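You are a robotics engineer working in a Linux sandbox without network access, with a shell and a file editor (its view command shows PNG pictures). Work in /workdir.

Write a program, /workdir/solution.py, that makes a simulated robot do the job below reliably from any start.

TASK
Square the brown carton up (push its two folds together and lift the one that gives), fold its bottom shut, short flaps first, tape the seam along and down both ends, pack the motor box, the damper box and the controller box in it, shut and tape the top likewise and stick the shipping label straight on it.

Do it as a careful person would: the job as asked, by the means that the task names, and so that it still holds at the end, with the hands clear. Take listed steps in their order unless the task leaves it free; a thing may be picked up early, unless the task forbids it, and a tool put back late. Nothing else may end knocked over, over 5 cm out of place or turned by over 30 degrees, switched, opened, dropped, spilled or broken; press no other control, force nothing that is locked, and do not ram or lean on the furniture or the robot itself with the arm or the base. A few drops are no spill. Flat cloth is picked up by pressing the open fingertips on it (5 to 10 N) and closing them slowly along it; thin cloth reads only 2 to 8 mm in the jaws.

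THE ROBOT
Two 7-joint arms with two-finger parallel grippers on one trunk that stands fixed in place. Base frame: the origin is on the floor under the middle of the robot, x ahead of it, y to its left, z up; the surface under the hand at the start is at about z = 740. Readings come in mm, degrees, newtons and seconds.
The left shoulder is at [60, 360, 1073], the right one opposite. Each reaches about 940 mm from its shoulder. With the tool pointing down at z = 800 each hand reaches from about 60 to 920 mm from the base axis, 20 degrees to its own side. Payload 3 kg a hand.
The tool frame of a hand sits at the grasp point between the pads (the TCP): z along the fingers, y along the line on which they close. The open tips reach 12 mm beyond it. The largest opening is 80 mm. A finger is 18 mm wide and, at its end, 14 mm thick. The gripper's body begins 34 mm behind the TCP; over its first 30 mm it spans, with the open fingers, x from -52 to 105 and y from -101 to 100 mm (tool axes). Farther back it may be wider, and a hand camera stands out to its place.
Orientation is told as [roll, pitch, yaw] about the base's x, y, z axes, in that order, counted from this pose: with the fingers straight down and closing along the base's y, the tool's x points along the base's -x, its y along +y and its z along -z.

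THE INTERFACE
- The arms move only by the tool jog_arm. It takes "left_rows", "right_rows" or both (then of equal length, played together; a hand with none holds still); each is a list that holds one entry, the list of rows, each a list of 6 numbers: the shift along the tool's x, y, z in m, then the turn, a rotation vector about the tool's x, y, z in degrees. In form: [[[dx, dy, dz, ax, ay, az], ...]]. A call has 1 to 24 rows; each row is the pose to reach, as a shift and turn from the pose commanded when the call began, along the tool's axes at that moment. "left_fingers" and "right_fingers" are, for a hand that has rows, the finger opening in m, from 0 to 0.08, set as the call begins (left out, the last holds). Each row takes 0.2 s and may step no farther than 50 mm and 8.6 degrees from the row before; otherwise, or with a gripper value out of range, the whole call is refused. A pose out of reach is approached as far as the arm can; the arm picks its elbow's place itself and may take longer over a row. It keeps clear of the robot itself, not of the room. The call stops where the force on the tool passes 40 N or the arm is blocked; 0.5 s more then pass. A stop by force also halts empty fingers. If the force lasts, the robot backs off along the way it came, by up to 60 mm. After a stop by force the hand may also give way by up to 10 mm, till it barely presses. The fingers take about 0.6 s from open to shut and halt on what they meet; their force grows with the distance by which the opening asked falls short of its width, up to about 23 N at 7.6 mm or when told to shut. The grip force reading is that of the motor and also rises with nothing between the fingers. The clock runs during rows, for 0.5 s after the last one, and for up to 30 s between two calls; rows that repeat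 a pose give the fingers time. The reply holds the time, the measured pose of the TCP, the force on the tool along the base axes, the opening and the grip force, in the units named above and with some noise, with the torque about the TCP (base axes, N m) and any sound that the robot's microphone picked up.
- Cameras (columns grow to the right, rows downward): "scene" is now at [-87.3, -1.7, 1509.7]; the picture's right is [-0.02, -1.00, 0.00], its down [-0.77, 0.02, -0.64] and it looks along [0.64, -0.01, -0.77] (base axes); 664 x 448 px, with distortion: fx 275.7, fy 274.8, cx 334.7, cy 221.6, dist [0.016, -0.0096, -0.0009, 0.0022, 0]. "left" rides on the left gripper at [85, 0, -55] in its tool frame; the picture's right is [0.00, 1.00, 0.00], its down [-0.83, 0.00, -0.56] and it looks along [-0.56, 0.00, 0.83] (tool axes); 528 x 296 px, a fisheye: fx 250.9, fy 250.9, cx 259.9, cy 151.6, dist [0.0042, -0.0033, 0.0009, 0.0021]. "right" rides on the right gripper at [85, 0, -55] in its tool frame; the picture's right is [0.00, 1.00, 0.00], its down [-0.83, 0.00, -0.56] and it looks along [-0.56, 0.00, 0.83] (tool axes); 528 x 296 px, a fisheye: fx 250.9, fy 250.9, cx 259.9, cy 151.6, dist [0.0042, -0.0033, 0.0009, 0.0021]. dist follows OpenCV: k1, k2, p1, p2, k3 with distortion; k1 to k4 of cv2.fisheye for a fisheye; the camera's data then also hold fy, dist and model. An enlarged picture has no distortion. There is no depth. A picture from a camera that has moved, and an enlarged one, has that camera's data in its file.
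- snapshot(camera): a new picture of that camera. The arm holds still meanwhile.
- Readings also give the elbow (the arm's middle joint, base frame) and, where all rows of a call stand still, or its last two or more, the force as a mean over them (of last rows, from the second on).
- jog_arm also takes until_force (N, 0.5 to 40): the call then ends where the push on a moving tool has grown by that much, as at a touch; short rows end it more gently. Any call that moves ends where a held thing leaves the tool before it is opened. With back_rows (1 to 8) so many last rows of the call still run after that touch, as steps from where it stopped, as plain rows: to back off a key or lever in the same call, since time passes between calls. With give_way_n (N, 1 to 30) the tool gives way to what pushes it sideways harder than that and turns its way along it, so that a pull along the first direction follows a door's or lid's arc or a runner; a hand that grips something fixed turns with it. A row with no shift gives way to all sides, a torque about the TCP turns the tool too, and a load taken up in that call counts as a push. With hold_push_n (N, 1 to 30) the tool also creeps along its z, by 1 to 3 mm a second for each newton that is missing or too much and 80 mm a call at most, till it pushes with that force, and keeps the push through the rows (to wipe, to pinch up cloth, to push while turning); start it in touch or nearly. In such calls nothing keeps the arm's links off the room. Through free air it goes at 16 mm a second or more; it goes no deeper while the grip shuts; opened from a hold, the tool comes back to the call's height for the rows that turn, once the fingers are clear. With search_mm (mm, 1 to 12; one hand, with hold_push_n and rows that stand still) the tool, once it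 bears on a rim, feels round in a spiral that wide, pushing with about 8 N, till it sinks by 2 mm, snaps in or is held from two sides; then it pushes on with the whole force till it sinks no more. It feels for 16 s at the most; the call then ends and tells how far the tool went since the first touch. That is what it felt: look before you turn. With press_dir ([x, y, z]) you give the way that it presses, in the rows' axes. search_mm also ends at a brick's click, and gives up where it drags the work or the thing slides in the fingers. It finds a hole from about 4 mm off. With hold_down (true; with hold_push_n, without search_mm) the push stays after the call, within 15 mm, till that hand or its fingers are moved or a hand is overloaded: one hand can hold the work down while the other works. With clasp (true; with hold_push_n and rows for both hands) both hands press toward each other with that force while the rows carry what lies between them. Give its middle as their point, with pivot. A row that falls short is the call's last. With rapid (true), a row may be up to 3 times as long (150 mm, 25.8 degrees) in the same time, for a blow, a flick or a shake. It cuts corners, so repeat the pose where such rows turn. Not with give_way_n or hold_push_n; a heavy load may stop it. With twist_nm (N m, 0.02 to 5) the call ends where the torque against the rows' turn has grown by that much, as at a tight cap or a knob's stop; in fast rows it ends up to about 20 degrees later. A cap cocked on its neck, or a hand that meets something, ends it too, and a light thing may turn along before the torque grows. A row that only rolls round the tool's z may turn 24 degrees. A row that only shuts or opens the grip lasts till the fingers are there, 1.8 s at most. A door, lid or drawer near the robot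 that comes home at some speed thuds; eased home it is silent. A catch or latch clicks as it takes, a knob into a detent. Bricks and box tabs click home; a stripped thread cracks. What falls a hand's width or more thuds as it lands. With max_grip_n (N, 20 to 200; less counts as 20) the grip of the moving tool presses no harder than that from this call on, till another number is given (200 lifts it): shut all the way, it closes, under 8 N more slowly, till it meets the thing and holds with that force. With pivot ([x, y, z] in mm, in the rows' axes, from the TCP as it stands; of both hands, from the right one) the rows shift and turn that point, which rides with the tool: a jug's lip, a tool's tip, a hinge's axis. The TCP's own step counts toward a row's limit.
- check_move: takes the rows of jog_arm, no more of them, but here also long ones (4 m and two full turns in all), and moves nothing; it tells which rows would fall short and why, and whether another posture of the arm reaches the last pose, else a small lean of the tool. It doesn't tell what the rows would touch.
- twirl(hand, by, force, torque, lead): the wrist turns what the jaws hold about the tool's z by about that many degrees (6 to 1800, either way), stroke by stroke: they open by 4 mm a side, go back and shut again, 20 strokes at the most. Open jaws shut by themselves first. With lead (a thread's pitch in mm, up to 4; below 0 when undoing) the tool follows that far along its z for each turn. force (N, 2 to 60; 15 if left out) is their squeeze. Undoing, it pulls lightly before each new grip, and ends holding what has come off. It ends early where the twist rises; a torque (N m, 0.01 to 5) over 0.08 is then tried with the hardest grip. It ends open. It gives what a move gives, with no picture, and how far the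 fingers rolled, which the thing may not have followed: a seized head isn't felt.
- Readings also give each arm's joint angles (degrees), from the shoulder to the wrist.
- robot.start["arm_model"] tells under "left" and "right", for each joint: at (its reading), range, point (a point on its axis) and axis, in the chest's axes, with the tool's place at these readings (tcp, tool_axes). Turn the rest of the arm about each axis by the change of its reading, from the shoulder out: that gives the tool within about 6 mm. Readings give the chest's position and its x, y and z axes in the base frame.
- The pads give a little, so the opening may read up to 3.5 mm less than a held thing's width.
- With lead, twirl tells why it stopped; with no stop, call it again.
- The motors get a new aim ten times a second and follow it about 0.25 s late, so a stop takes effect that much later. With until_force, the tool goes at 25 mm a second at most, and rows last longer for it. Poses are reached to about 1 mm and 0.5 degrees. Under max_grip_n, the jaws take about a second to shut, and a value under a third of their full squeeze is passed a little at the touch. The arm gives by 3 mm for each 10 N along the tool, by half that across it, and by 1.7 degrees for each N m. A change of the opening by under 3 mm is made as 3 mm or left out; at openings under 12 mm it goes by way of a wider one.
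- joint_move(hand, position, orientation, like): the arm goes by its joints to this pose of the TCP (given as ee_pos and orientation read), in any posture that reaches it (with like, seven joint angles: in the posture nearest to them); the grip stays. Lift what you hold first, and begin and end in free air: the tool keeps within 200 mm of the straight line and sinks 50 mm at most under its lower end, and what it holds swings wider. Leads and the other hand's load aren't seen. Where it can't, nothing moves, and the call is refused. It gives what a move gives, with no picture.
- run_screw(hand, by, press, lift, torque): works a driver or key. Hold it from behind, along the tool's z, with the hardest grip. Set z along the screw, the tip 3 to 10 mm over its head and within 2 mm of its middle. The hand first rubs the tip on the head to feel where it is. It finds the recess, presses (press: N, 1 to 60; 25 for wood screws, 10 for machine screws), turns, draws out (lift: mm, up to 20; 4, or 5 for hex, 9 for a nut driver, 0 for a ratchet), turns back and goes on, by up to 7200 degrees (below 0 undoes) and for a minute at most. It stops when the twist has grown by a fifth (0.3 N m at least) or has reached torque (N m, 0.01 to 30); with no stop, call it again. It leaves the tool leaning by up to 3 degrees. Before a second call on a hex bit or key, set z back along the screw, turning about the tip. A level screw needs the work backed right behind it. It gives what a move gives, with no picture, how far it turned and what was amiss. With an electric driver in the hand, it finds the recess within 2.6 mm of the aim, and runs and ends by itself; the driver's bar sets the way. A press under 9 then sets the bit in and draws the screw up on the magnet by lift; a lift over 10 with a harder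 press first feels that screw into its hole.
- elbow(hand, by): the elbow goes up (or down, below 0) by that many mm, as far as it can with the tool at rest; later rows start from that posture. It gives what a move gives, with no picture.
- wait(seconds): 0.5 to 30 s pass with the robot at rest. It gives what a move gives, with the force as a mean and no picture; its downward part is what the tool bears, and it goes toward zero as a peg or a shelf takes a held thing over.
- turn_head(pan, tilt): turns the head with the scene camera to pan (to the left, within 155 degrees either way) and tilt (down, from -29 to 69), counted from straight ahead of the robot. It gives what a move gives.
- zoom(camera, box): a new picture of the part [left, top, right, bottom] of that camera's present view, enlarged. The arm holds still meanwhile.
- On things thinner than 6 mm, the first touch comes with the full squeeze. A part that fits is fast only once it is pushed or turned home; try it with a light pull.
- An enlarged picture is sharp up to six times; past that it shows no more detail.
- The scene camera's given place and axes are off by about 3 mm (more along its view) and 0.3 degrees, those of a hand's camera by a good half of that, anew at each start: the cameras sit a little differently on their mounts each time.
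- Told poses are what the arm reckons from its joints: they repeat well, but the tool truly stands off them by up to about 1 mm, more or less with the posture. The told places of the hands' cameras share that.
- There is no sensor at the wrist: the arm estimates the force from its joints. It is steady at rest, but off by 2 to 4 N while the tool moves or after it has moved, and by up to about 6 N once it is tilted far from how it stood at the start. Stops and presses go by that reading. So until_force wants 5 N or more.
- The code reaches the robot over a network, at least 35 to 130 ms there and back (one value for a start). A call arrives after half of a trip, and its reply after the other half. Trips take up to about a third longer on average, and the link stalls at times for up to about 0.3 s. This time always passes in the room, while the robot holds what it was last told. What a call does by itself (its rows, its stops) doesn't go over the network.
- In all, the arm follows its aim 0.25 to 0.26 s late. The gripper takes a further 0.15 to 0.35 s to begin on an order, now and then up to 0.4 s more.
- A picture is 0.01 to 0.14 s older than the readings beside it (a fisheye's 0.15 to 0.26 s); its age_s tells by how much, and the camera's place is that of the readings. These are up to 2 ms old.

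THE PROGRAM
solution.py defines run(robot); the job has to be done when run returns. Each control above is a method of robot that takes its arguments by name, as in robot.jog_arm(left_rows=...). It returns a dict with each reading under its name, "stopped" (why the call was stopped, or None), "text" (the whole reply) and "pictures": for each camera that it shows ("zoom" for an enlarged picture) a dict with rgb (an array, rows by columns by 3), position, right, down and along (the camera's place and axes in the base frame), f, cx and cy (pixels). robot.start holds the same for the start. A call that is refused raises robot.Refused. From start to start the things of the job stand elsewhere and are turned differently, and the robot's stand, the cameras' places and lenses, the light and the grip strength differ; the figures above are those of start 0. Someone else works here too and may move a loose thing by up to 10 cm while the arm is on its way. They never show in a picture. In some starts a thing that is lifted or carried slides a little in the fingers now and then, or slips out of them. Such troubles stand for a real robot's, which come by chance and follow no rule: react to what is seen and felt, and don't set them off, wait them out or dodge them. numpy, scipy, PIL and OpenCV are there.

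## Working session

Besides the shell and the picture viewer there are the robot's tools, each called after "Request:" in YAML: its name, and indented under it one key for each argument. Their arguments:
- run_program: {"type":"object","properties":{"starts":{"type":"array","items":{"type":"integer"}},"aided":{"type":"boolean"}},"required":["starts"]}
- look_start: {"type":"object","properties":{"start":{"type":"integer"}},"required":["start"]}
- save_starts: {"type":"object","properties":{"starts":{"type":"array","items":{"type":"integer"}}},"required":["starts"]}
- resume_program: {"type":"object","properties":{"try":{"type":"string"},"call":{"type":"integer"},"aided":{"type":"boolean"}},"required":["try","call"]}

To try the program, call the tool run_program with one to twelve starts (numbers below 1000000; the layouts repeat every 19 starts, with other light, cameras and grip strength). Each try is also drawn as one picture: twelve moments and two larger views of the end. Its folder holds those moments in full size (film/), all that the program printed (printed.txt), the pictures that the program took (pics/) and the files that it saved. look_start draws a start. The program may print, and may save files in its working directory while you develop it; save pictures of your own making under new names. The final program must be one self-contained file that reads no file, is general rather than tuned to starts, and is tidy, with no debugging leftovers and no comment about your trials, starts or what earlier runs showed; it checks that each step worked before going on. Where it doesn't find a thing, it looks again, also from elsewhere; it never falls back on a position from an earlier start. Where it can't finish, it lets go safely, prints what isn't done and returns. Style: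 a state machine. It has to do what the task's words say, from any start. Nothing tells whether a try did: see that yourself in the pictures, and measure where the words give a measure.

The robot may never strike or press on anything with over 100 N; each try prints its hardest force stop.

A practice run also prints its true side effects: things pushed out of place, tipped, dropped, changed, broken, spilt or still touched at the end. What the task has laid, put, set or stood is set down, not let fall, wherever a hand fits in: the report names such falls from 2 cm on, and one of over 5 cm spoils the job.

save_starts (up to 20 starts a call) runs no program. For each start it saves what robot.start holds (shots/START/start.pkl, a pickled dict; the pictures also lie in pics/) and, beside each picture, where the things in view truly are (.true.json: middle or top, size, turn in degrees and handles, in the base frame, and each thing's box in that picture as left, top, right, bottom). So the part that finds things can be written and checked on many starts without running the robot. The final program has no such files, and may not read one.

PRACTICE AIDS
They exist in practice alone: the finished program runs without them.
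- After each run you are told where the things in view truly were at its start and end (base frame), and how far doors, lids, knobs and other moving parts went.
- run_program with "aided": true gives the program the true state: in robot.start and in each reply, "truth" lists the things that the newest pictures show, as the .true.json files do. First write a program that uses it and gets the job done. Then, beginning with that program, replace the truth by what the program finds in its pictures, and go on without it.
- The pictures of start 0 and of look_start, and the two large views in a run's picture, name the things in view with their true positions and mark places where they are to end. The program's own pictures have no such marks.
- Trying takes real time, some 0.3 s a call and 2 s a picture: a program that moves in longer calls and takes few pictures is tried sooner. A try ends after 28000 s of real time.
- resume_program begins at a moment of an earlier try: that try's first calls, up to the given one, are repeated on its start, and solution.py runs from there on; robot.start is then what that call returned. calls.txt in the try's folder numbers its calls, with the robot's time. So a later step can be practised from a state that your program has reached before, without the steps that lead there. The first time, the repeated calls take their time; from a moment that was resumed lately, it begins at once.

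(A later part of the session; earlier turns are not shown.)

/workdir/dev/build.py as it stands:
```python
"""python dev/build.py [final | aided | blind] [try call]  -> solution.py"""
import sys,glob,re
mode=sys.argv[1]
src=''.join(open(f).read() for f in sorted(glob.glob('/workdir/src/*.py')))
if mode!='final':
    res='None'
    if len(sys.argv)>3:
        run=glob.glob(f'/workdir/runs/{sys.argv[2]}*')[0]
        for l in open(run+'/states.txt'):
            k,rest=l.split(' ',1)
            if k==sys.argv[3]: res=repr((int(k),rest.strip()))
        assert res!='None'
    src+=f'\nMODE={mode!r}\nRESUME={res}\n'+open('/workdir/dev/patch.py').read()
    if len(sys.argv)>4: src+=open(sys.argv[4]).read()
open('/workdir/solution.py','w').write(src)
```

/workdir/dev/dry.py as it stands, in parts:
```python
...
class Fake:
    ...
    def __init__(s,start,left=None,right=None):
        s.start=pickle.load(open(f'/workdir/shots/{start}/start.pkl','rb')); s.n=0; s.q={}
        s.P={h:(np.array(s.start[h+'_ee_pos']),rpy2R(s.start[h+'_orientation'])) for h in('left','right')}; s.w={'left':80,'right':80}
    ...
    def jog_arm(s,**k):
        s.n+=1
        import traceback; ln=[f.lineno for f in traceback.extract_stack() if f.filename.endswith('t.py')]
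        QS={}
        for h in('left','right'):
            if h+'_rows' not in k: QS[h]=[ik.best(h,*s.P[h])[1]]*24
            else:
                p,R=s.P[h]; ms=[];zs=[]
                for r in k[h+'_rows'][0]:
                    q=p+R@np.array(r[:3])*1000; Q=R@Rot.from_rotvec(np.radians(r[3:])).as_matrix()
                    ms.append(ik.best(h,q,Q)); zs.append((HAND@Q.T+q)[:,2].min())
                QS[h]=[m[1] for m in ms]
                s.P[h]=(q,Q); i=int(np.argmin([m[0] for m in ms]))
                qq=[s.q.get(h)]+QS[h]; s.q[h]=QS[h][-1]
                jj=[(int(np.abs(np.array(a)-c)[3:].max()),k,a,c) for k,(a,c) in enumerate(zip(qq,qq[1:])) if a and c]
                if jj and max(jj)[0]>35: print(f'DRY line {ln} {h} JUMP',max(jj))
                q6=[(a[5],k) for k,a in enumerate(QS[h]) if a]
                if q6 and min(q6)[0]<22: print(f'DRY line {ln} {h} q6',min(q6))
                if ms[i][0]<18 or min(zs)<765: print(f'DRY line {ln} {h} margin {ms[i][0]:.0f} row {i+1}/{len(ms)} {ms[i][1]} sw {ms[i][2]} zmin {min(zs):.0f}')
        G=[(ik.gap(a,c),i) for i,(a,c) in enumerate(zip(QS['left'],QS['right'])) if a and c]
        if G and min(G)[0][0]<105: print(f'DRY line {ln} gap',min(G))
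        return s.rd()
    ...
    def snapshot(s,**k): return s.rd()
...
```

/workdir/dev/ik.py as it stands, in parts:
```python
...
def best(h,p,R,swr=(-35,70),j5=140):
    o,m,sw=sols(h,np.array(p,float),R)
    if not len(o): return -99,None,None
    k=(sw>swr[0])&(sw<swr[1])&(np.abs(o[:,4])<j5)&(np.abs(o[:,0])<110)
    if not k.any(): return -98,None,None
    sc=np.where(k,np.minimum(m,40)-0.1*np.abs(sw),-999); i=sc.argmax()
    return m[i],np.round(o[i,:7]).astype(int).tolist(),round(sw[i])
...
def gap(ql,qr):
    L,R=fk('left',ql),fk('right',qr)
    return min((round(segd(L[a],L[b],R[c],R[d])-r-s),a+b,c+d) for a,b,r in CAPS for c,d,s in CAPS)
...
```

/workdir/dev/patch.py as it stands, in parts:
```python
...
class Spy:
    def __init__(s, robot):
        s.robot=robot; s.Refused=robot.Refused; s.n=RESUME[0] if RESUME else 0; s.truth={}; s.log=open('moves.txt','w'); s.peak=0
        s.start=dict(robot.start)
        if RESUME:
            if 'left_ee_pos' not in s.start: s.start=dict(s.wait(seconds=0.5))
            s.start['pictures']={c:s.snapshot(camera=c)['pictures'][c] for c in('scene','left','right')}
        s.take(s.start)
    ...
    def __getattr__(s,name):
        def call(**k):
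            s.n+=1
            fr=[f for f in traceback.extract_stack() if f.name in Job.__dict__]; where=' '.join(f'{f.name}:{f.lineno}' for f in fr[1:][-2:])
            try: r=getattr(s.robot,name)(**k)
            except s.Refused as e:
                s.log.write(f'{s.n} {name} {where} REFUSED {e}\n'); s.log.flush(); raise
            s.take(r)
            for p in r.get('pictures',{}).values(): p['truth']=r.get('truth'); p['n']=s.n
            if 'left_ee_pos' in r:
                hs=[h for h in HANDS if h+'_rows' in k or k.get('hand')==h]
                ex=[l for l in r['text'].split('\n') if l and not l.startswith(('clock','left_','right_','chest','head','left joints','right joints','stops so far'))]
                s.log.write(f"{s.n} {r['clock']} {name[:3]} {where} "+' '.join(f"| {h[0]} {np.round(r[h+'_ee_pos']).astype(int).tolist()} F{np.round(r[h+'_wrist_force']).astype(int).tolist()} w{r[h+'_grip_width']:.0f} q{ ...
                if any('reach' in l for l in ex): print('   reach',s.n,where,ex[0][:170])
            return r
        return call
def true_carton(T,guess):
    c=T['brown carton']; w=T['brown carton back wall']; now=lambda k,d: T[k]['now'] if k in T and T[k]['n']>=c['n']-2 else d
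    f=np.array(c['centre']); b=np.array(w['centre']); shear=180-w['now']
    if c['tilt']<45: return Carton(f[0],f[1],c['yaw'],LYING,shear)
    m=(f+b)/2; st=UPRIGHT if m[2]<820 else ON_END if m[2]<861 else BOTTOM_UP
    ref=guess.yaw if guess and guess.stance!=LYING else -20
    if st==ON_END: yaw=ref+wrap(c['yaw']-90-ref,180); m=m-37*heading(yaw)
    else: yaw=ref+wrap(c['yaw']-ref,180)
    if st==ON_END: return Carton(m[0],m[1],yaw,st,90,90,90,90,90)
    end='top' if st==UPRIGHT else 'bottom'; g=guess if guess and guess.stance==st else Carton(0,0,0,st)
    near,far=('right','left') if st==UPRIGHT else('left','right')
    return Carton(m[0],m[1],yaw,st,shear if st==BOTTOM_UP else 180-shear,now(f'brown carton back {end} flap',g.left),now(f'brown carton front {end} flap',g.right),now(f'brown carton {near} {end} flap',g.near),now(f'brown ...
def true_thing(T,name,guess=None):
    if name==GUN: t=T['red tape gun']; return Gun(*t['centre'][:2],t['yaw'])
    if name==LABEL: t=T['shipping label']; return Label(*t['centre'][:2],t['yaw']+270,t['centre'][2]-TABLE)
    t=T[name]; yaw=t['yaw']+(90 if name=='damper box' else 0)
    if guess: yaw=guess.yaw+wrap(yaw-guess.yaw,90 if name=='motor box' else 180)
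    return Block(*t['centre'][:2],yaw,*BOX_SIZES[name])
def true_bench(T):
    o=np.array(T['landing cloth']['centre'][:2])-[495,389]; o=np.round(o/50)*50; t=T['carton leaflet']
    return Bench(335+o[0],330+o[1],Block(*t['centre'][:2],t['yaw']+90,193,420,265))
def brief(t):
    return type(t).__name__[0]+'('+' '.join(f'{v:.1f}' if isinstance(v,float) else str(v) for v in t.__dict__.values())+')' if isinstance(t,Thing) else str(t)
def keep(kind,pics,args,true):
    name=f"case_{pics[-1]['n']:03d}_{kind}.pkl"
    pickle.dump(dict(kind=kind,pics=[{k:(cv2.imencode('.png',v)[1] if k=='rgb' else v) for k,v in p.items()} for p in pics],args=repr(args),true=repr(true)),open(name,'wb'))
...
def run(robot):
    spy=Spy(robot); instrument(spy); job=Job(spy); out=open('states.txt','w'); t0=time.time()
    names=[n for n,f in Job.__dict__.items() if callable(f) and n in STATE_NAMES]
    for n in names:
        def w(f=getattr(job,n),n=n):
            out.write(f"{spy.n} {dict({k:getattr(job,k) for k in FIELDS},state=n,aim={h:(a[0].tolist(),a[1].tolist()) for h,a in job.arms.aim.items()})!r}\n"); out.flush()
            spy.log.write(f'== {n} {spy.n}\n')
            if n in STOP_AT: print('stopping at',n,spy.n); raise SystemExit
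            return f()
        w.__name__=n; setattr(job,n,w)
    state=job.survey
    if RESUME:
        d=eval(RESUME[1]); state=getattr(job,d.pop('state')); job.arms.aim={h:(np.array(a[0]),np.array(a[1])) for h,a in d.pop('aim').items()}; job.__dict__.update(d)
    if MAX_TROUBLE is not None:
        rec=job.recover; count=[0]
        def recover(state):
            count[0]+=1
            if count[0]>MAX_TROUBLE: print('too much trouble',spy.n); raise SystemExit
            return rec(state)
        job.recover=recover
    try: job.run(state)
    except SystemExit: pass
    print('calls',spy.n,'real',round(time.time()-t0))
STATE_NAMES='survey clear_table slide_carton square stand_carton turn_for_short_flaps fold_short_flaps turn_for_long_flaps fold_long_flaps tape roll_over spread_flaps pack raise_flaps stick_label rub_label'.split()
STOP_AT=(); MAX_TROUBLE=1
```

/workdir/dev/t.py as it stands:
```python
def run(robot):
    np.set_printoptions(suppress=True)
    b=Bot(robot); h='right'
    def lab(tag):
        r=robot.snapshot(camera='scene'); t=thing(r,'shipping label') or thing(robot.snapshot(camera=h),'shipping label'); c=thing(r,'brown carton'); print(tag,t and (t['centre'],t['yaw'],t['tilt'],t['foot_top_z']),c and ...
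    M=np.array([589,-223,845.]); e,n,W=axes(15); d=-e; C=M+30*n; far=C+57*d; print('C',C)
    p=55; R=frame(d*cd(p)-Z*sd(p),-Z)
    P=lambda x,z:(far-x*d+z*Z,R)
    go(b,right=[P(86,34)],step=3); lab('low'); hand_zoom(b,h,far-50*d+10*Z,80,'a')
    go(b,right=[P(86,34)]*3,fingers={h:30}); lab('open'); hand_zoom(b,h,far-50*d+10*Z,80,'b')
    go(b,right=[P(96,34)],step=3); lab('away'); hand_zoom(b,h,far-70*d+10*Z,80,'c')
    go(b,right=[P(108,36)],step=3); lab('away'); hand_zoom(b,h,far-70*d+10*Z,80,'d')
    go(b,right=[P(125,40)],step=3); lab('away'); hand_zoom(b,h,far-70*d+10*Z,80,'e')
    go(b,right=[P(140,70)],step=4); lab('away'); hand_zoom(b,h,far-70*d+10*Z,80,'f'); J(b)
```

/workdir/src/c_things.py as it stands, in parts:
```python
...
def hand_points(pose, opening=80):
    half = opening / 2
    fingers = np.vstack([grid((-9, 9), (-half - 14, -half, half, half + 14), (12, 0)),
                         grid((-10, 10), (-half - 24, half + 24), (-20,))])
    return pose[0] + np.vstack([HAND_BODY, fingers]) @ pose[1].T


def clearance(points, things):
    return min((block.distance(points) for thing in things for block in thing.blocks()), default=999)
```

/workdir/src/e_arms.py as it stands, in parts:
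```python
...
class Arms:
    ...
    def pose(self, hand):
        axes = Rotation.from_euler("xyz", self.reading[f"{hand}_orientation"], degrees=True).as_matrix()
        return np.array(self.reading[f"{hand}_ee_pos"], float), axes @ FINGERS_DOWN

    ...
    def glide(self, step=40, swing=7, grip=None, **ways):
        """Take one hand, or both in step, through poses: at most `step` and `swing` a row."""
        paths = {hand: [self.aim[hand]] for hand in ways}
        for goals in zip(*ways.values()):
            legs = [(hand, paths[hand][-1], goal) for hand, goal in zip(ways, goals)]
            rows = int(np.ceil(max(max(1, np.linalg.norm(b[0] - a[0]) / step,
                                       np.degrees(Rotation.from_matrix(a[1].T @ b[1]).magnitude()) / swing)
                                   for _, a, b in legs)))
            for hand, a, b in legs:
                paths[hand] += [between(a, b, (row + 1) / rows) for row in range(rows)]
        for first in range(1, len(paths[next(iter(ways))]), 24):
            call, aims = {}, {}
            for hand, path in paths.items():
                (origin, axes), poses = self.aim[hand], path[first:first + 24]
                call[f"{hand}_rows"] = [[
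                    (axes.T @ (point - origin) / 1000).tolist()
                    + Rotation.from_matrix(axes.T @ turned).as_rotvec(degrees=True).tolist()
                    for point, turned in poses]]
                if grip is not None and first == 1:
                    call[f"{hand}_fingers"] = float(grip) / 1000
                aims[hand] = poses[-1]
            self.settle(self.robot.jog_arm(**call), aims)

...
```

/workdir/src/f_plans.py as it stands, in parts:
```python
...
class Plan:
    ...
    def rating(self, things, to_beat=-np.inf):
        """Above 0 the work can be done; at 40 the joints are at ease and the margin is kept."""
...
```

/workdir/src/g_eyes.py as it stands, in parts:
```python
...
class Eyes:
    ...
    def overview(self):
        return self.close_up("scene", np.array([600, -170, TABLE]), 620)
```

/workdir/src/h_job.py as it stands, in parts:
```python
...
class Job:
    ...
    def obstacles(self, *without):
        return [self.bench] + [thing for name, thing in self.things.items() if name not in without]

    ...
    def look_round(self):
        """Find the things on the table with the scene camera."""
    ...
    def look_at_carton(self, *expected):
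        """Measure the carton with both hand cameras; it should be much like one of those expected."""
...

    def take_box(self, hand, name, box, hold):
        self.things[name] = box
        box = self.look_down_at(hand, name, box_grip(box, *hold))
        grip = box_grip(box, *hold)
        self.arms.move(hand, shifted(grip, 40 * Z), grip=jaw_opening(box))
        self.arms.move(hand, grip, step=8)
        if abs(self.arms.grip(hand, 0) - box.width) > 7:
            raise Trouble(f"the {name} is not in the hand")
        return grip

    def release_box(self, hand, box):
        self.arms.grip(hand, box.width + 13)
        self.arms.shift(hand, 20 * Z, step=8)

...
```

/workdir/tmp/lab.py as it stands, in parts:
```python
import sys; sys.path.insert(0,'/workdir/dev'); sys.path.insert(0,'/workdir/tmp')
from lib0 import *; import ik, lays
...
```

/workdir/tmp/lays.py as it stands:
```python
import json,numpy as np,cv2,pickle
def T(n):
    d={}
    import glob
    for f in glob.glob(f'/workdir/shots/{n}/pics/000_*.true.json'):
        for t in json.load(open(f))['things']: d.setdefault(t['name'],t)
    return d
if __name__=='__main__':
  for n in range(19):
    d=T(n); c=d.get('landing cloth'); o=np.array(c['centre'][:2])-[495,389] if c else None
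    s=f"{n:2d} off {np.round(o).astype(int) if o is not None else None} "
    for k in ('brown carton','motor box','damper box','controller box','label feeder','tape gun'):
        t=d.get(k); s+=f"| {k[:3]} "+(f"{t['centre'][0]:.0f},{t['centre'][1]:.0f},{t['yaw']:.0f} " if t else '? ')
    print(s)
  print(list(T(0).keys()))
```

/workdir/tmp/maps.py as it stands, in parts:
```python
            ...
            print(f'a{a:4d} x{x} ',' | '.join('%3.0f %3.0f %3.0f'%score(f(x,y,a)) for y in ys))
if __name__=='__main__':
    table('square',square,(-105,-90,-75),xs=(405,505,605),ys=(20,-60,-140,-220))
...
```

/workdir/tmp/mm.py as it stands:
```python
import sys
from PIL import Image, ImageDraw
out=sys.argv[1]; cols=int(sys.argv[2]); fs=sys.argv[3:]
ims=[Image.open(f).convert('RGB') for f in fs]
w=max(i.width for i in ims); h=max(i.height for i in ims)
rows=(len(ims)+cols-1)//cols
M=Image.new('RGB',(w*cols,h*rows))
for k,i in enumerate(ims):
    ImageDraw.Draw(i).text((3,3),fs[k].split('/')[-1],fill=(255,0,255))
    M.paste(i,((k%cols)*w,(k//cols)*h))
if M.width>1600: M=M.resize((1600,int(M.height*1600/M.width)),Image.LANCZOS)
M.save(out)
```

```bash
cd /workdir; cat > dev/dry2.py <<'EOF'
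"""dry run of src with a fake robot:  python dev/dry2.py starts..."""
import sys,glob,pickle,time,traceback,numpy as np
sys.path[:0]=['/workdir/dev','/workdir/tmp']
import ik,lays
src=''.join(open(f).read() for f in sorted(glob.glob('/workdir/src/*.py')))
open('/workdir/tmp/all.py','w').write(src)
import importlib; S=importlib.import_module('all')
pt=open('/workdir/dev/patch.py').read(); exec(pt[pt.index('def true_carton'):pt.index('def keep')],S.__dict__)
Rot=S.Rotation
np.set_printoptions(suppress=True, precision=1, legacy='1.25')
V='-v' in sys.argv
class Fake:
    class Refused(Exception): pass
    def __init__(s,start):
        s.start=pickle.load(open(f'/workdir/shots/{start}/start.pkl','rb')); s.n=0; s.rows=0; s.q={}; s.job=None; s.said=set()
        s.P={h:(np.array(s.start[h+'_ee_pos']),Rot.from_euler('xyz',s.start[h+'_orientation'],degrees=True).as_matrix()@S.FINGERS_DOWN) for h in S.HANDS}; s.w={'left':80,'right':80}
    def rd(s):
        r={'clock':0,'stopped':None,'text':'clock','truth':[],'pictures':s.start['pictures']}
        for h,(p,R) in s.P.items():
            r.update({h+'_ee_pos':list(p),h+'_orientation':list(Rot.from_matrix(R@S.FINGERS_DOWN).as_euler('xyz',degrees=True)),h+'_wrist_force':[0,0,0],h+'_grip_width':s.w[h]})
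        return r
    def where(s):
        fr=[f for f in traceback.extract_stack() if f.name in S.Job.__dict__]; return ' '.join(f'{f.name}:{f.lineno}' for f in fr[1:][-3:])
    def say(s,t):
        if (s.where(),t[:8]) not in s.said: print('   ',s.where(),t); s.said.add((s.where(),t[:8]))
    def jog_arm(s,**k):
        s.n+=1; QS={}
        for h in S.HANDS:
            if h+'_rows' not in k: QS[h]=[ik.best(h,*s.P[h])[1]]*24; continue
            p,R=s.P[h]; ms=[]; cl=[]
            if h+'_fingers' in k:
                s.w[h]=k[h+'_fingers']*1000
                if s.w[h]==0:
                    fr={f.f_code.co_name:f for f,_ in traceback.walk_stack(None)}
                    s.w[h]=fr['take_box'].f_locals['box'].width if 'take_box' in fr else 3 if 'pinch' in fr else 22 if 'tape' in fr else 0
            rows=k[h+'_rows'][0]; s.rows+=len(rows)
            for i,r in enumerate(rows):
                q=p+R@np.array(r[:3])*1000; Q=R@Rot.from_rotvec(np.radians(r[3:])).as_matrix()
                if i%2==0 or i==len(rows)-1:
                    ms.append(ik.best(h,q,Q)); pts=S.hand_points((q,Q),s.w[h])
                    cl.append(min((S.clearance(pts,[t]),n) for n,t in list(s.job.things.items())+[('bench',s.job.bench)]) if s.job.bench else (99,''))
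            QS[h]=[m[1] for m in ms]; s.P[h]=(q,Q); i=int(np.argmin([m[0] for m in ms]))
            if ms[i][0]<8: s.say(f'{h} margin {ms[i][0]:.0f} row {i+1}/{len(ms)} {ms[i][1]} sw {ms[i][2]}')
            w=s.where()
            if min(cl)[0]<6 and not any(x in w for x in('take_box','release_box','park','pack','lay_gun','drag','label')) and not('tape' in w and min(cl)[1]==S.GUN and h=='right'): s.say(f'{h} clear {min(cl)[0]:.0f} {min(cl)[1]}')
        G=[(ik.gap(a,c),i) for i,(a,c) in enumerate(zip(QS['left'],QS['right'])) if a and c]
        if G and min(G)[0][0]<85: s.say(f'gap {min(G)}')
        return s.rd()
    def joint_move(s,hand,position,orientation,like=None):
        s.n+=1; s.P[hand]=(np.array(position),Rot.from_euler('xyz',orientation,degrees=True).as_matrix()@S.FINGERS_DOWN)
        Q={h:ik.best(h,*s.P[h]) for h in S.HANDS}
        if Q[hand][0]<8: s.say(f'{hand} JM margin {Q[hand]} {s.P[hand][0]}')
        elif all(q[1] for q in Q.values()):
            g=ik.gap(Q['left'][1],Q['right'][1])
            if g[0]<85: s.say(f'JM gap {g}')
        return s.rd()
    def zoom(s,**k): s.n+=1; return {'pictures':{'zoom':s.start['pictures']['scene']}}
import json,os
def truth(n):
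    T=lays.T(n)
    f=f'/workdir/tmp/truth{n%19}.json'
    if os.path.exists(f):
        for k,t in json.load(open(f)).items(): T.setdefault(k,t)
    for t in T.values(): t['n']=0
    return T
if __name__=='__main__':
  for n in [int(a) for a in sys.argv[1:] if a[0]!='-']:
    T=truth(n); print('== start',n,[k for k in('brown carton','brown carton back wall','red tape gun','carton leaflet','landing cloth','shipping label',*S.BOX_SIZES) if k not in T])
    R=Fake(n); job=S.Job(R); R.job=job
    S.see_bench=lambda p:S.true_bench(T); S.spot=lambda nm,p,b:job.things.get(nm) or S.true_thing(T,nm); S.see=lambda nm,p,e:e
    S.spot_carton=lambda p,b,g:g or S.true_carton(T,g); S.see_carton=lambda p,e:e[0]
    state=job.survey
    try:
      for i in range(60):
        t=time.process_time(); nm=state.__name__; before=dict(job.things); state=state()
        if V: print(nm,R.n,R.rows,f'{time.process_time()-t:.1f}s')
        if nm=='survey': print('   ',S.brief(job.carton),'->',*[S.brief(x)[:22] for x in(job.squaring_site,job.folding_site,job.taping_site)],f'{time.process_time()-t:.1f}s', 'ratings',[round(f(x).rating(job.obstacles(*S.BOX_SIZES))) for f,x in((S.squaring_plan,job.squaring_site),(S.folding_plan,job.folding_site),(S.working_plan,job.taping_site))])
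        if nm=='clear_table':
            print('   ',*[f'{k[:3]} {S.brief(before[k])[:20]}'+(f' -> {S.brief(job.things[k])[:20]};' if before[k]!=job.things[k] else ';') for k in S.BOX_SIZES],f'{time.process_time()-t:.1f}s')
        if not state or (nm=='clear_table' and '-s' in sys.argv): break
    except (S.Trouble,KeyError) as e: print('   TROUBLE',nm,repr(e))
    print('    calls',R.n,'rows',R.rows)
EOF
timeout 550 python dev/dry2.py 5 -v
```

```text
== start 5 ['red tape gun', 'carton leaflet']
   TROUBLE survey KeyError('carton leaflet')
    calls 3 rows 0
```

```bash
cd /workdir; python - <<'EOF'
import sys; sys.path.insert(0,'tmp')
import lays
for n in range(19):
    T=lays.T(n); print(n,[k for k in('brown carton','brown carton back wall','red tape gun','carton leaflet','landing cloth','shipping label','motor box','damper box','controller box') if k not in T], [ (k,T[k]['centre'],T[k]['yaw']) for k in ('red tape gun','carton leaflet') if k in T])
print(sorted(set(k for n in range(19) for k in lays.T(n))))
EOF
ls shots; ls runs | tail -3; ls runs/060_start5 runs/060_start5/pics | head -40
```

```text
0 ['red tape gun', 'carton leaflet'] []
1 [] [('red tape gun', [592.0, -467.0, 769.0], 3.0), ('carton leaflet', [793.0, -153.0, 873.0], -96.0)]
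2 ['landing cloth'] [('red tape gun', [518.0, -567.0, 769.0], 5.0), ('carton leaflet', [839.0, -235.0, 873.0], -94.0)]
3 ['red tape gun', 'carton leaflet'] []
4 ['carton leaflet'] [('red tape gun', [649.0, -423.0, 769.0], 12.0)]
5 ['red tape gun', 'carton leaflet'] []
6 ['carton leaflet'] [('red tape gun', [719.0, -633.0, 769.0], -6.0)]
7 ['carton leaflet'] [('red tape gun', [598.0, -372.0, 769.0], 4.0)]
8 ['red tape gun', 'carton leaflet'] []
9 ['carton leaflet'] [('red tape gun', [596.0, -459.0, 769.0], 31.0)]
10 ['red tape gun', 'carton leaflet'] []
11 ['red tape gun', 'carton leaflet'] []
12 ['brown carton', 'carton leaflet'] [('red tape gun', [587.0, -584.0, 769.0], -13.0)]
13 ['brown carton', 'red tape gun', 'carton leaflet'] []
14 ['red tape gun', 'carton leaflet'] []
15 ['carton leaflet'] [('red tape gun', [660.0, -573.0, 769.0], 11.0)]
16 ['red tape gun', 'carton leaflet'] []
17 ['carton leaflet'] [('red tape gun', [499.0, -628.0, 769.0], 5.0)]
18 ['red tape gun', 'carton leaflet'] []
['brown carton', 'brown carton back bottom flap', 'brown carton back top flap', 'brown carton back wall', 'brown carton front bottom flap', 'brown carton front top flap', 'brown carton inside', 'brown carton left bottom flap', 'brown carton left top flap', 'brown carton left wall', 'brown carton right bottom flap', 'carton leaflet', 'controller box', 'damper box', 'label feeder', 'landing cloth', 'motor box', 'red tape gun', 'shipping label', 'spare motor']
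0
1
10
11
12
13
14
15
16
17
18
2
3
4
5
6
7
8
9
058_start5
059_start5
060_start5
runs/060_start5:
a.json
a.png
b.json
b.png
c.json
c.png
calls.txt
d.json
d.png
e.json
e.png
f.json
f.png
film
film.png
pics
printed.txt
solution.py

runs/060_start5/pics:
397_scene.json
397_scene.png
398_zoom.json
398_zoom.png
400_scene.json
400_scene.png
401_zoom.json
401_zoom.png
403_scene.json
403_scene.png
404_zoom.json
404_zoom.png
406_scene.json
406_scene.png
407_zoom.json
407_zoom.png
409_scene.json
409_scene.png
410_zoom.json
```

```bash
cd /workdir; python - <<'EOF'
import re
p=open('dev/patch.py').read()
p=p.replace("""    o=np.array(T['landing cloth']['centre'][:2])-[495,389]; o=np.round(o/50)*50; t=T['carton leaflet']
""","""    o=np.array(T['landing cloth']['centre'][:2])-[495,389] if 'landing cloth' in T else np.array([50,-50]); o=np.round(o/50)*50
    t=T.get('carton leaflet') or print('   no leaflet') or dict(centre=[o[0]+835,o[1]-120],yaw=-90)
""")
p=p.replace("    print('calls',spy.n,","    json.dump(spy.truth,open('truth.json','w'))\n    print('calls',spy.n,")
open('dev/patch.py','w').write(p)
import json
json.dump({'red tape gun':dict(centre=[600,-610,769],yaw=0)},open('tmp/truth5.json','w'))
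EOF
grep -h -o "red tape gun[^;]*" runs/05*/printed.txt | head -3; timeout 550 python dev/dry2.py 5 -v
```

```text
== start 5 ['carton leaflet']
   no leaflet
   TROUBLE survey Trouble('there is no room to work on the table')
    calls 3 rows 0
```

```bash
cd /workdir; grep -rh "tape gun" runs/0[3-6]*/pics/*.json runs/0[3-6]*/*.json 2>/dev/null | head -3 | cut -c1-300; grep -n "G0\|gun" dev/t.py dev/lib0.py | head; grep -l "tape gun" -r runs | head
```

```text
dev/lib0.py:162:def take_gun(b,G,yaw):
dev/lib0.py:166:def put_gun(b,G,yaw):
runs/003_start0/printed.txt
runs/011_start1/solution.py
runs/011_start1/printed.txt
runs/013_start7/solution.py
runs/013_start7/printed.txt
runs/012_start17/solution.py
runs/012_start17/printed.txt
runs/018_start5/solution.py
runs/018_start5/printed.txt
runs/036_start5/solution.py
```

View /workdir/runs/060_start5/film.png

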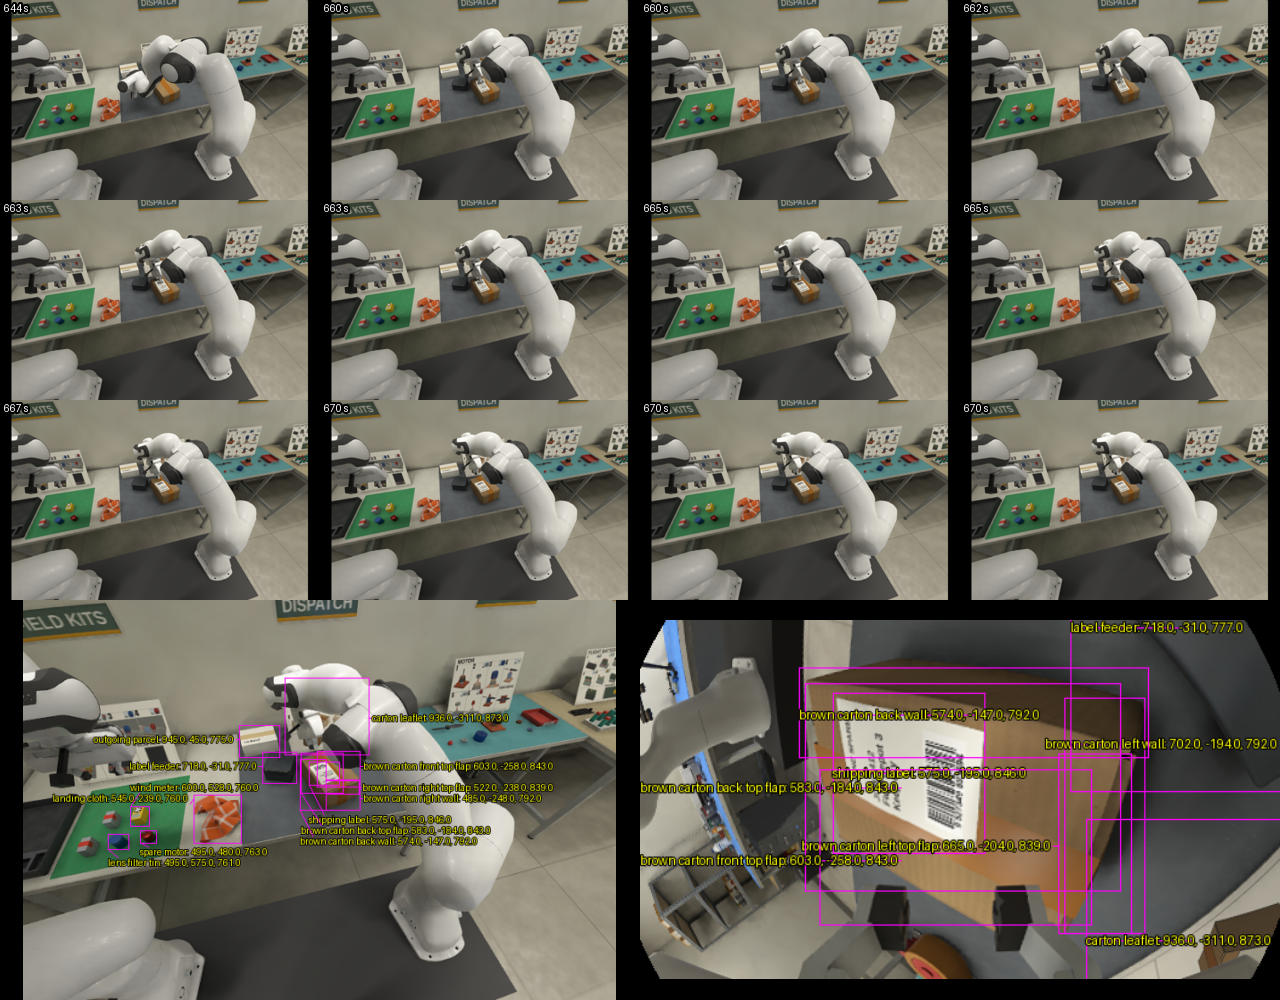

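```bash
cd /workdir; cat > dev/x_collect.py <<'EOF'

def survey(self):
    self.look_round(); self.look_at_carton()
    self.robot.snapshot(camera='scene')
    raise SystemExit
Job.survey=survey; MAX_TROUBLE=0
EOF
python - <<'EOF'
s=open('dev/build.py').read()
s=s.replace("if len(sys.argv)>3:","extra=[a for a in sys.argv if a.endswith('.py')][1:]; sys.argv=[a for a in sys.argv if a not in extra]\n    if len(sys.argv)>3:")
s=s.replace("    if len(sys.argv)>4: src+=open(sys.argv[4]).read()","    for f in extra: src+=open(f).read()")
open('dev/build.py','w').write(s)
EOF
python dev/build.py aided dev/x_collect.py; tail -5 solution.py
```

```text
def survey(self):
    self.look_round(); self.look_at_carton()
    self.robot.snapshot(camera='scene')
    raise SystemExit
Job.survey=survey; MAX_TROUBLE=0
```

Request:
run_program:
  starts: [24]
  aided: true

```text
start 24: the program ran to its end; ended at 11 s after 8 calls; force stops 0; side effects: none; picture: runs/061_start24/film.png
truly, at the start (base frame, mm): brown carton middle [605.0, -264.0, 742.0], turned -85.0 degrees; motor box middle [489.0, -48.0, 765.0], turned 121.0 degrees; brown carton inside top [561.0, -268.0, 818.0], turned -85.0 degrees; damper box middle [478.0, 47.0, 757.0], turned 40.0 degrees; controller box middle [583.0, 98.0, 755.0], turned 84.0 degrees; shipping label middle [697.0, -33.0, 815.0], turned -106.0 degrees; brown carton back bottom flap middle [529.0, -421.0, 751.0], turned to 0.0 degrees (shut 90.0, open 0.0); brown carton front bottom flap middle [517.0, -272.0, 742.0], turned to 0.0 degrees (shut 90.0, open 0.0); brown carton left bottom flap middle [518.0, -236.0, 748.0], turned to 0.0 degrees (shut 90.0, open 0.0); brown carton back wall middle [618.0, -414.0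, 751.0], turned to 178.0 degrees (shut 90.0, open 0.0); landing cloth middle [545.0, 239.0, 760.0], its own corners [[571.0, 339.0, 741.0], [606.0, 260.0, 756.0], [576.0, 188.0, 782.0], [428.0, 276.0, 741.0]], 23% lying open; brown carton left wall middle [603.0, -229.0, 748.0], turned to 2.0 degrees (shut 90.0, open 0.0); label feeder middle [723.0, -40.0, 777.0], turned -106.0 degrees; brown carton back top flap middle [706.0, -406.0, 751.0], turned to 0.0 degrees (shut 90.0, open 0.0); brown carton front top flap middle [694.0, -257.0, 742.0], turned to 0.0 degrees (shut 90.0, open 0.0); brown carton left top flap middle [687.0, -222.0, 748.0], turned to 0.0 degrees (shut 90.0, open 0.0)
truly, at the end (base frame, mm): brown carton middle [605.0, -264.0, 742.0], turned -85.0 degrees; motor box middle [489.0, -48.0, 765.0], turned 121.0 degrees; brown carton inside top [561.0, -268.0, 818.0], turned -85.0 degrees; damper box middle [478.0, 47.0, 757.0], turned 40.0 degrees; controller box middle [583.0, 98.0, 755.0], turned 84.0 degrees; shipping label middle [697.0, -33.0, 815.0], turned -106.0 degrees; brown carton left wall middle [603.0, -229.0, 748.0], turned to 2.0 degrees (shut 90.0, open 0.0); brown carton back wall middle [618.0, -414.0, 751.0], turned to 178.0 degrees (shut 90.0, open 0.0); brown carton right wall middle [621.0, -449.0, 744.0], turned to 2.0 degrees (shut 90.0, open 0.0); brown carton back bottom flap middle [529.0, -421.0, 751.0], turned to 0.0 degrees (shut 90.0, open 0.0); brown carton right bottom flap middle [536.0, -456.0, 744.0], turned to -0.0 degrees (shut 90.0, open 0.0); brown carton left bottom flap middle [518.0, -236.0, 748.0], turned to 0.0 degrees (shut 90.0, open 0.0); brown carton left top flap middle [687.0, -222.0, 748.0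], turned to 0.0 degrees (shut 90.0, open 0.0); red tape gun middle [603.0, -654.0, 769.0], turned 11.0 degrees; brown carton front bottom flap middle [517.0, -272.0, 742.0], turned to 0.0 degrees (shut 90.0, open 0.0); brown carton right top flap middle [705.0, -442.0, 744.0], turned to -0.0 degrees (shut 90.0, open 0.0)
truly, parts that move: brown carton back bottom flap turns from 90 (shut) to 0 (open) degrees: 0 at the start, 0 to 0 on the way, 0 at the end; brown carton front bottom flap turns from 90 (shut) to 0 (open) degrees: 0 at the start, 0 to 0 on the way, 0 at the end; brown carton left bottom flap turns from 90 (shut) to 0 (open) degrees: 0 at the start, 0 to 0 on the way, 0 at the end; brown carton back wall turns from 90 (shut) to 0 (open) degrees: 178 at the start, 178 to 178 on the way, 178 at the end; brown carton left wall turns from 90 (shut) to 0 (open) degrees: 2 at the start, 2 to 2 on the way, 2 at the end; brown carton back top flap turns from 90 (shut) to 0 (open) degrees: 0 at the start, 0 to 0 on the way, 0 at the end; brown carton front top flap turns from 90 (shut) to 0 (open) degrees: 0 at the start, 0 to 0 on the way, 0 at the end; brown carton left top flap turns from 90 (shut) to 0 (open) degrees: 0 at the start, 0 to 0 on the way, 0 at the end
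   no leaflet
calls 8 real 7
```

```bash
cd /workdir; ls runs/061_start24 runs/061_start24/pics; cat runs/061_start24/moves.txt; python -c "
import json; d=json.load(open('runs/061_start24/truth.json')); print({k:v['n'] for k,v in d.items()})"; python tmp/mm.py tmp/m.png 2 runs/061_start24/pics/*zoom.png runs/061_start24/pics/*scene.png
```

```text
runs/061_start24:
calls.txt
case_003_see_bench.pkl
case_003_spot_carton.pkl
case_003_spot_con.pkl
case_003_spot_dam.pkl
case_003_spot_mot.pkl
case_003_spot_shi.pkl
case_003_spot_tap.pkl
case_007_see_carton.pkl
film
film.png
moves.txt
pics
printed.txt
solution.py
states.txt
truth.json

runs/061_start24/pics:
000_left.json
000_left.png
000_right.json
000_right.png
000_scene.json
000_scene.png
004_zoom.json
004_zoom.png
008_zoom.json
008_zoom.png
009_zoom.json
009_zoom.png
010_scene.json
010_scene.png
== survey 0
1 2.9 joi survey:1380 look_round:820 | l [430,500,1120] F[0,-1,0] w80 q[-7,-30,-12,140,-6,69,-60]
2 5.0 joi survey:1380 look_round:820 | r [430,-500,1120] F[0,2,1] w80 q[-6,-30,-13,140,-7,69,-60]
    see_bench Bench(front=385.0, left=180.0, leaflet=Block(x=885.0, y=-270.0, yaw=0, length=193, width=420, height=265, base=0))
    spot G(603.0 -654.0 11.0)
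    spot L(697.0 -33.0 164.0 75.0)
    spot B(489.0 -48.0 121.0 56 56 50 0)
    spot B(478.0 47.0 130.0 70 45 35 0)
    spot B(583.0 98.0 84.0 90 52 30 0)
    spot_carton C(605.0 -264.0 -85.0 lying 2.0 0 0 0 0)
4 8.3 joi look_at_carton:834 view:816 | l [585,-194,1073] F[-1,0,0] w80 q[40,38,9,65,-1,70,-33]
5 10.2 joi look_at_carton:834 view:816 | r [586,-485,1072] F[0,0,2] w80 q[-23,-1,7,119,9,63,-100]
    see_carton C(605.0 -264.0 -85.0 lying 2.0 0 0 0 0)
{'brown carton': 8, 'motor box': 8, 'brown carton inside': 8, 'damper box': 8, 'controller box': 8, 'shipping label': 8, 'brown carton back bottom flap': 8, 'brown carton front bottom flap': 8, 'brown carton left bottom flap': 8, 'brown carton back wall': 8, 'landing cloth': 0, 'brown carton left wall': 8, 'label feeder': 6, 'brown carton back top flap': 6, 'brown carton front top flap': 6, 'brown carton left top flap': 8, 'spare motor': 3, 'lens filter tin': 3, 'wind meter': 3, 'spare battery': 3, 'red tape gun': 8, 'brown carton right wall': 8, 'brown carton right bottom flap': 8, 'brown carton right top flap': 8}
```

View /workdir/tmp/m.png

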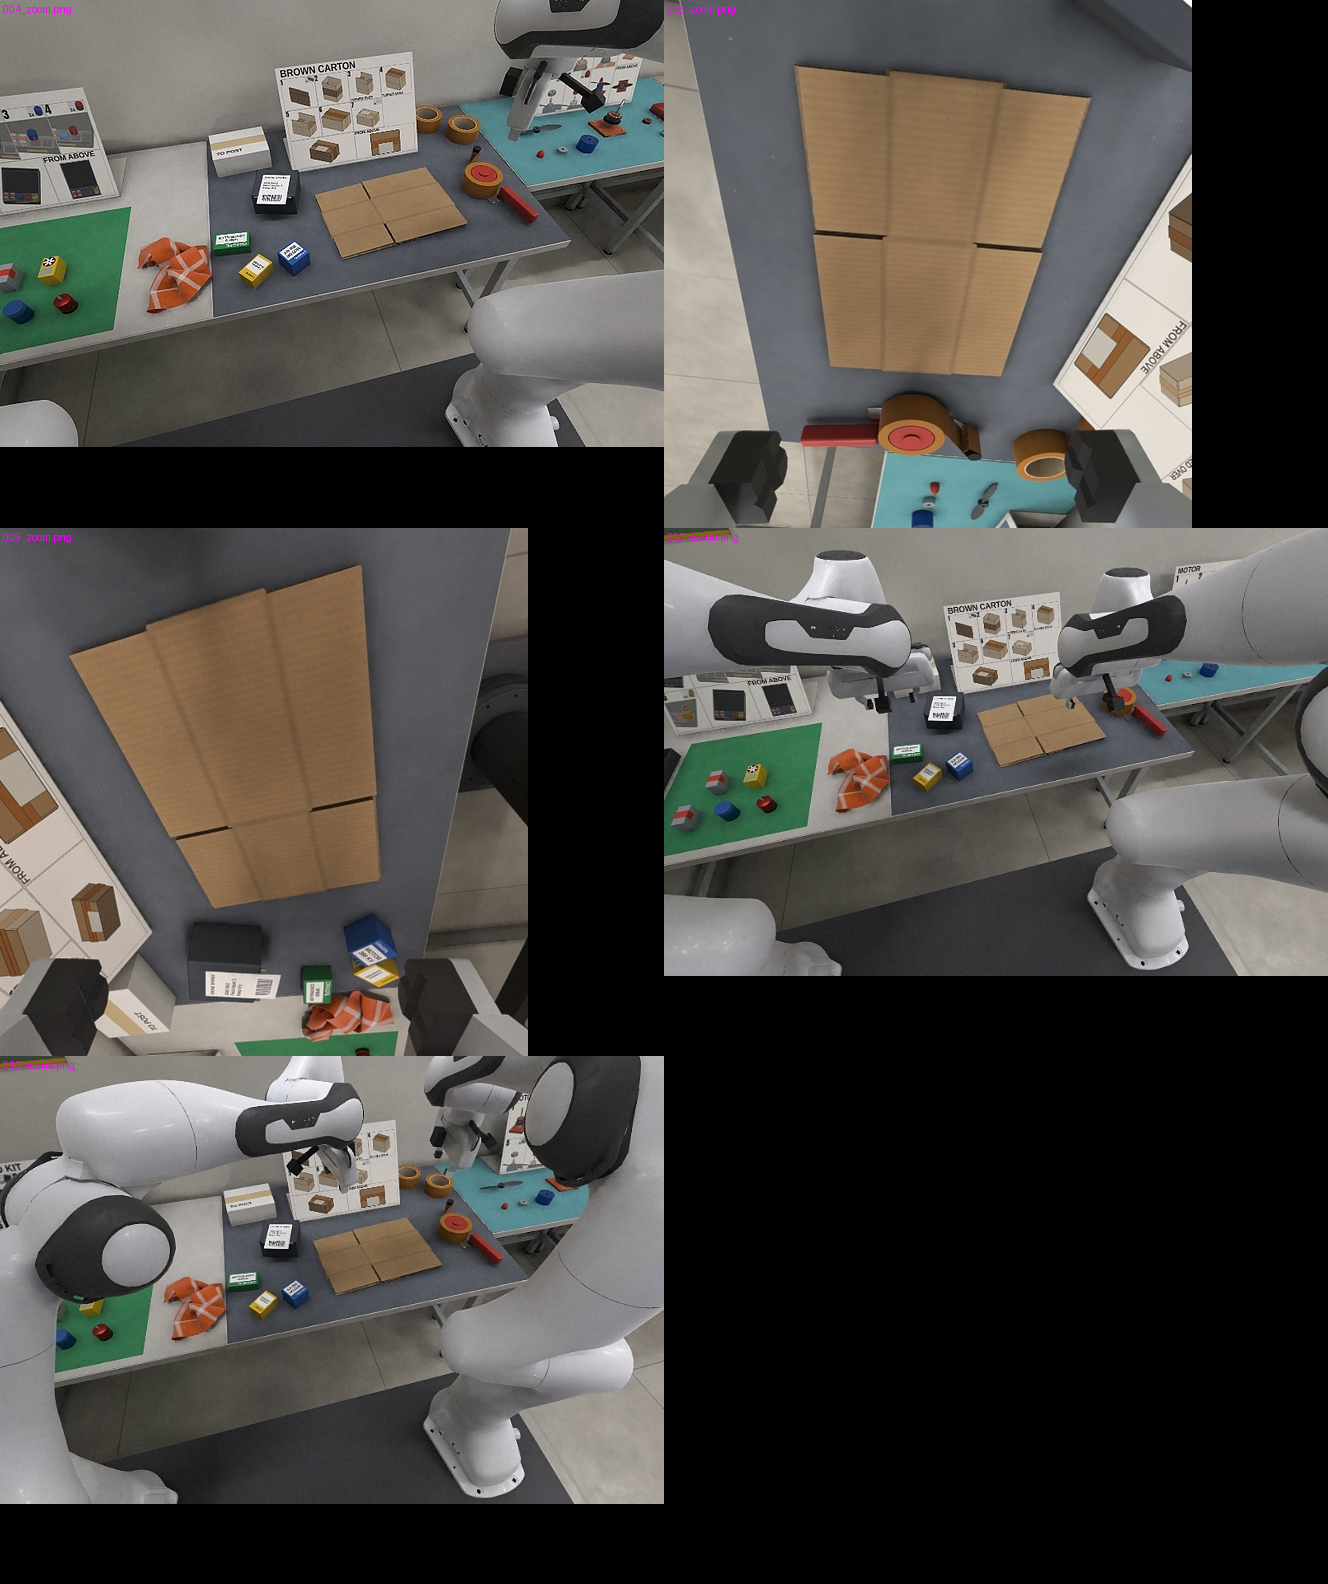

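```bash
cd /workdir; grep zoom runs/061_start24/calls.txt; for f in runs/061_start24/pics/00[489]_zoom; do python -c "
import json,cv2; d=json.load(open('$f.json')); print(cv2.imread('$f.png').shape,{k:v for k,v in d.items() if k in('f','fx','cx','cy','along','right','age_s')})"; done
```

```text
3 5.1 s zoom
6 10.2 s zoom
7 10.3 s zoomTraceback (most recent call last):
  File "<string>", line 2, in <module>
    import json,cv2; d=json.load(open('runs/061_start24/pics/00[489]_zoom.json')); print(cv2.imread('runs/061_start24/pics/00[489]_zoom.png').shape,{k:v for k,v in d.items() if k in('f','fx','cx','cy','along','right','age_s')})
                                 ~~~~^^^^^^^^^^^^^^^^^^^^^^^^^^^^^^^^^^^^^^^^^^^
FileNotFoundError: [Errno 2] No such file or directory: 'runs/061_start24/pics/00[489]_zoom.json'
```

```bash
cd /workdir; cat > dev/cases.py <<'EOF'
import pickle,cv2,glob,sys,numpy as np
sys.path[:0]=['/workdir/dev','/workdir/tmp']
src=''.join(open(f).read() for f in sorted(glob.glob('/workdir/src/*.py')))
open('/workdir/tmp/all.py','w').write(src)
import importlib; S=importlib.import_module('all')
pt=open('/workdir/dev/patch.py').read(); exec(pt[pt.index('def true_carton'):pt.index('def keep')],S.__dict__)
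np.set_printoptions(suppress=True, precision=1, legacy='1.25')
def load(f):
    c=pickle.load(open(f,'rb'))
    for p in c['pics']: p['rgb']=cv2.imdecode(p['rgb'],-1)
    c['args']=eval(c['args'],S.__dict__); c['true']=eval(c['true'],S.__dict__); c['f']=f
    return c
def files(pat,runs='*'): return sorted(glob.glob(f'/workdir/runs/{runs}/case_*_{pat}.pkl'))
def montage(ims,out,cols,size=None):
    ims=[cv2.resize(i,size,interpolation=cv2.INTER_AREA) if size else i for i in ims]
    h=max(i.shape[0] for i in ims); w=max(i.shape[1] for i in ims); rows=-(-len(ims)//cols)
    M=np.zeros((rows*h,cols*w,3),np.uint8)
    for k,i in enumerate(ims): M[k//cols*h:k//cols*h+i.shape[0],k%cols*w:k%cols*w+i.shape[1]]=i if i.ndim==3 else i[...,None]
    cv2.imwrite(out,M[...,::-1])
EOF
python - <<'EOF'
import sys; sys.path.insert(0,'/workdir/dev')
from cases import *
for f in files('see_*'):
    c=load(f)
    for p in c['pics']: print({k:(v.shape if k=='rgb' else v) for k,v in p.items() if k!='truth'},len(p['truth']))
p=pickle.load(open('/workdir/shots/5/start.pkl','rb'))['pictures']
for k,q in p.items(): print(k,{k:(v.shape if k=='rgb' else v) for k,v in q.items()})
EOF
```

```text
{'position': array([ -89.2,  -18.8, 1510.4]), 'right': array([-0.2, -1. , -0. ]), 'down': array([-0.7,  0.2, -0.6]), 'along': array([ 0.6, -0.2, -0.8]), 'f': 376.1, 'cx': 340.7, 'cy': 238.4, 'age_s': 0.019, 'rgb': (447, 664, 3), 'n': 3} 15
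{'position': array([ 569.4, -102. , 1114.6]), 'right': array([1. , 0.2, 0. ]), 'down': array([ 0.1, -0.7,  0.7]), 'along': array([ 0.1, -0.7, -0.7]), 'f': 372.7, 'cx': 266.1, 'cy': 326.6, 'age_s': 0.194, 'rgb': (528, 528, 3), 'n': 6} 16
{'position': array([ 571. , -575.2, 1114.5]), 'right': array([-1. ,  0.2, -0. ]), 'down': array([0.1, 0.7, 0.7]), 'along': array([ 0.1,  0.7, -0.7]), 'f': 374.5, 'cx': 264.9, 'cy': 326.8, 'age_s': 0.199, 'rgb': (528, 528, 3), 'n': 7} 16
scene {'position': array([ -89.5,  -18.6, 1509.7]), 'right': array([-0.2, -1. ,  0. ]), 'down': array([-0.7,  0.2, -0.6]), 'along': array([ 0.6, -0.2, -0.8]), 'f': 264.5, 'cx': 334.7, 'cy': 221.6, 'fy': 263.7, 'dist': array([ 0., -0., -0.,  0.,  0.]), 'model': 'radial', 'age_s': 0.052, 'rgb': (448, 664, 3)}
right {'position': array([ 447.1, -390.4, 1068. ]), 'right': array([ 0.,  1., -0.]), 'down': array([0.8, 0. , 0.6]), 'along': array([ 0.6, -0. , -0.8]), 'f': 250.9, 'cx': 259.9, 'cy': 151.6, 'fy': 250.9, 'dist': array([ 0., -0.,  0.,  0.]), 'model': 'fisheye', 'age_s': 0.184, 'rgb': (296, 528, 3)}
left {'position': array([ 394.2,   71. , 1049.4]), 'right': array([-0.,  1., -0.]), 'down': array([0.8, 0. , 0.6]), 'along': array([ 0.6,  0. , -0.8]), 'f': 250.9, 'cx': 259.9, 'cy': 151.6, 'fy': 250.9, 'dist': array([ 0., -0.,  0.,  0.]), 'model': 'fisheye', 'age_s': 0.193, 'rgb': (296, 528, 3)}
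```

```bash
cd /workdir; sed -i 's/np.array(\[600, -170, TABLE\]), 620)/np.array([620, -180, TABLE]), 450)/' src/g_eyes.py; sed -i "/snapshot(camera='scene')/d" dev/x_collect.py; python dev/build.py aided dev/x_collect.py
```

```text
(no output)
```

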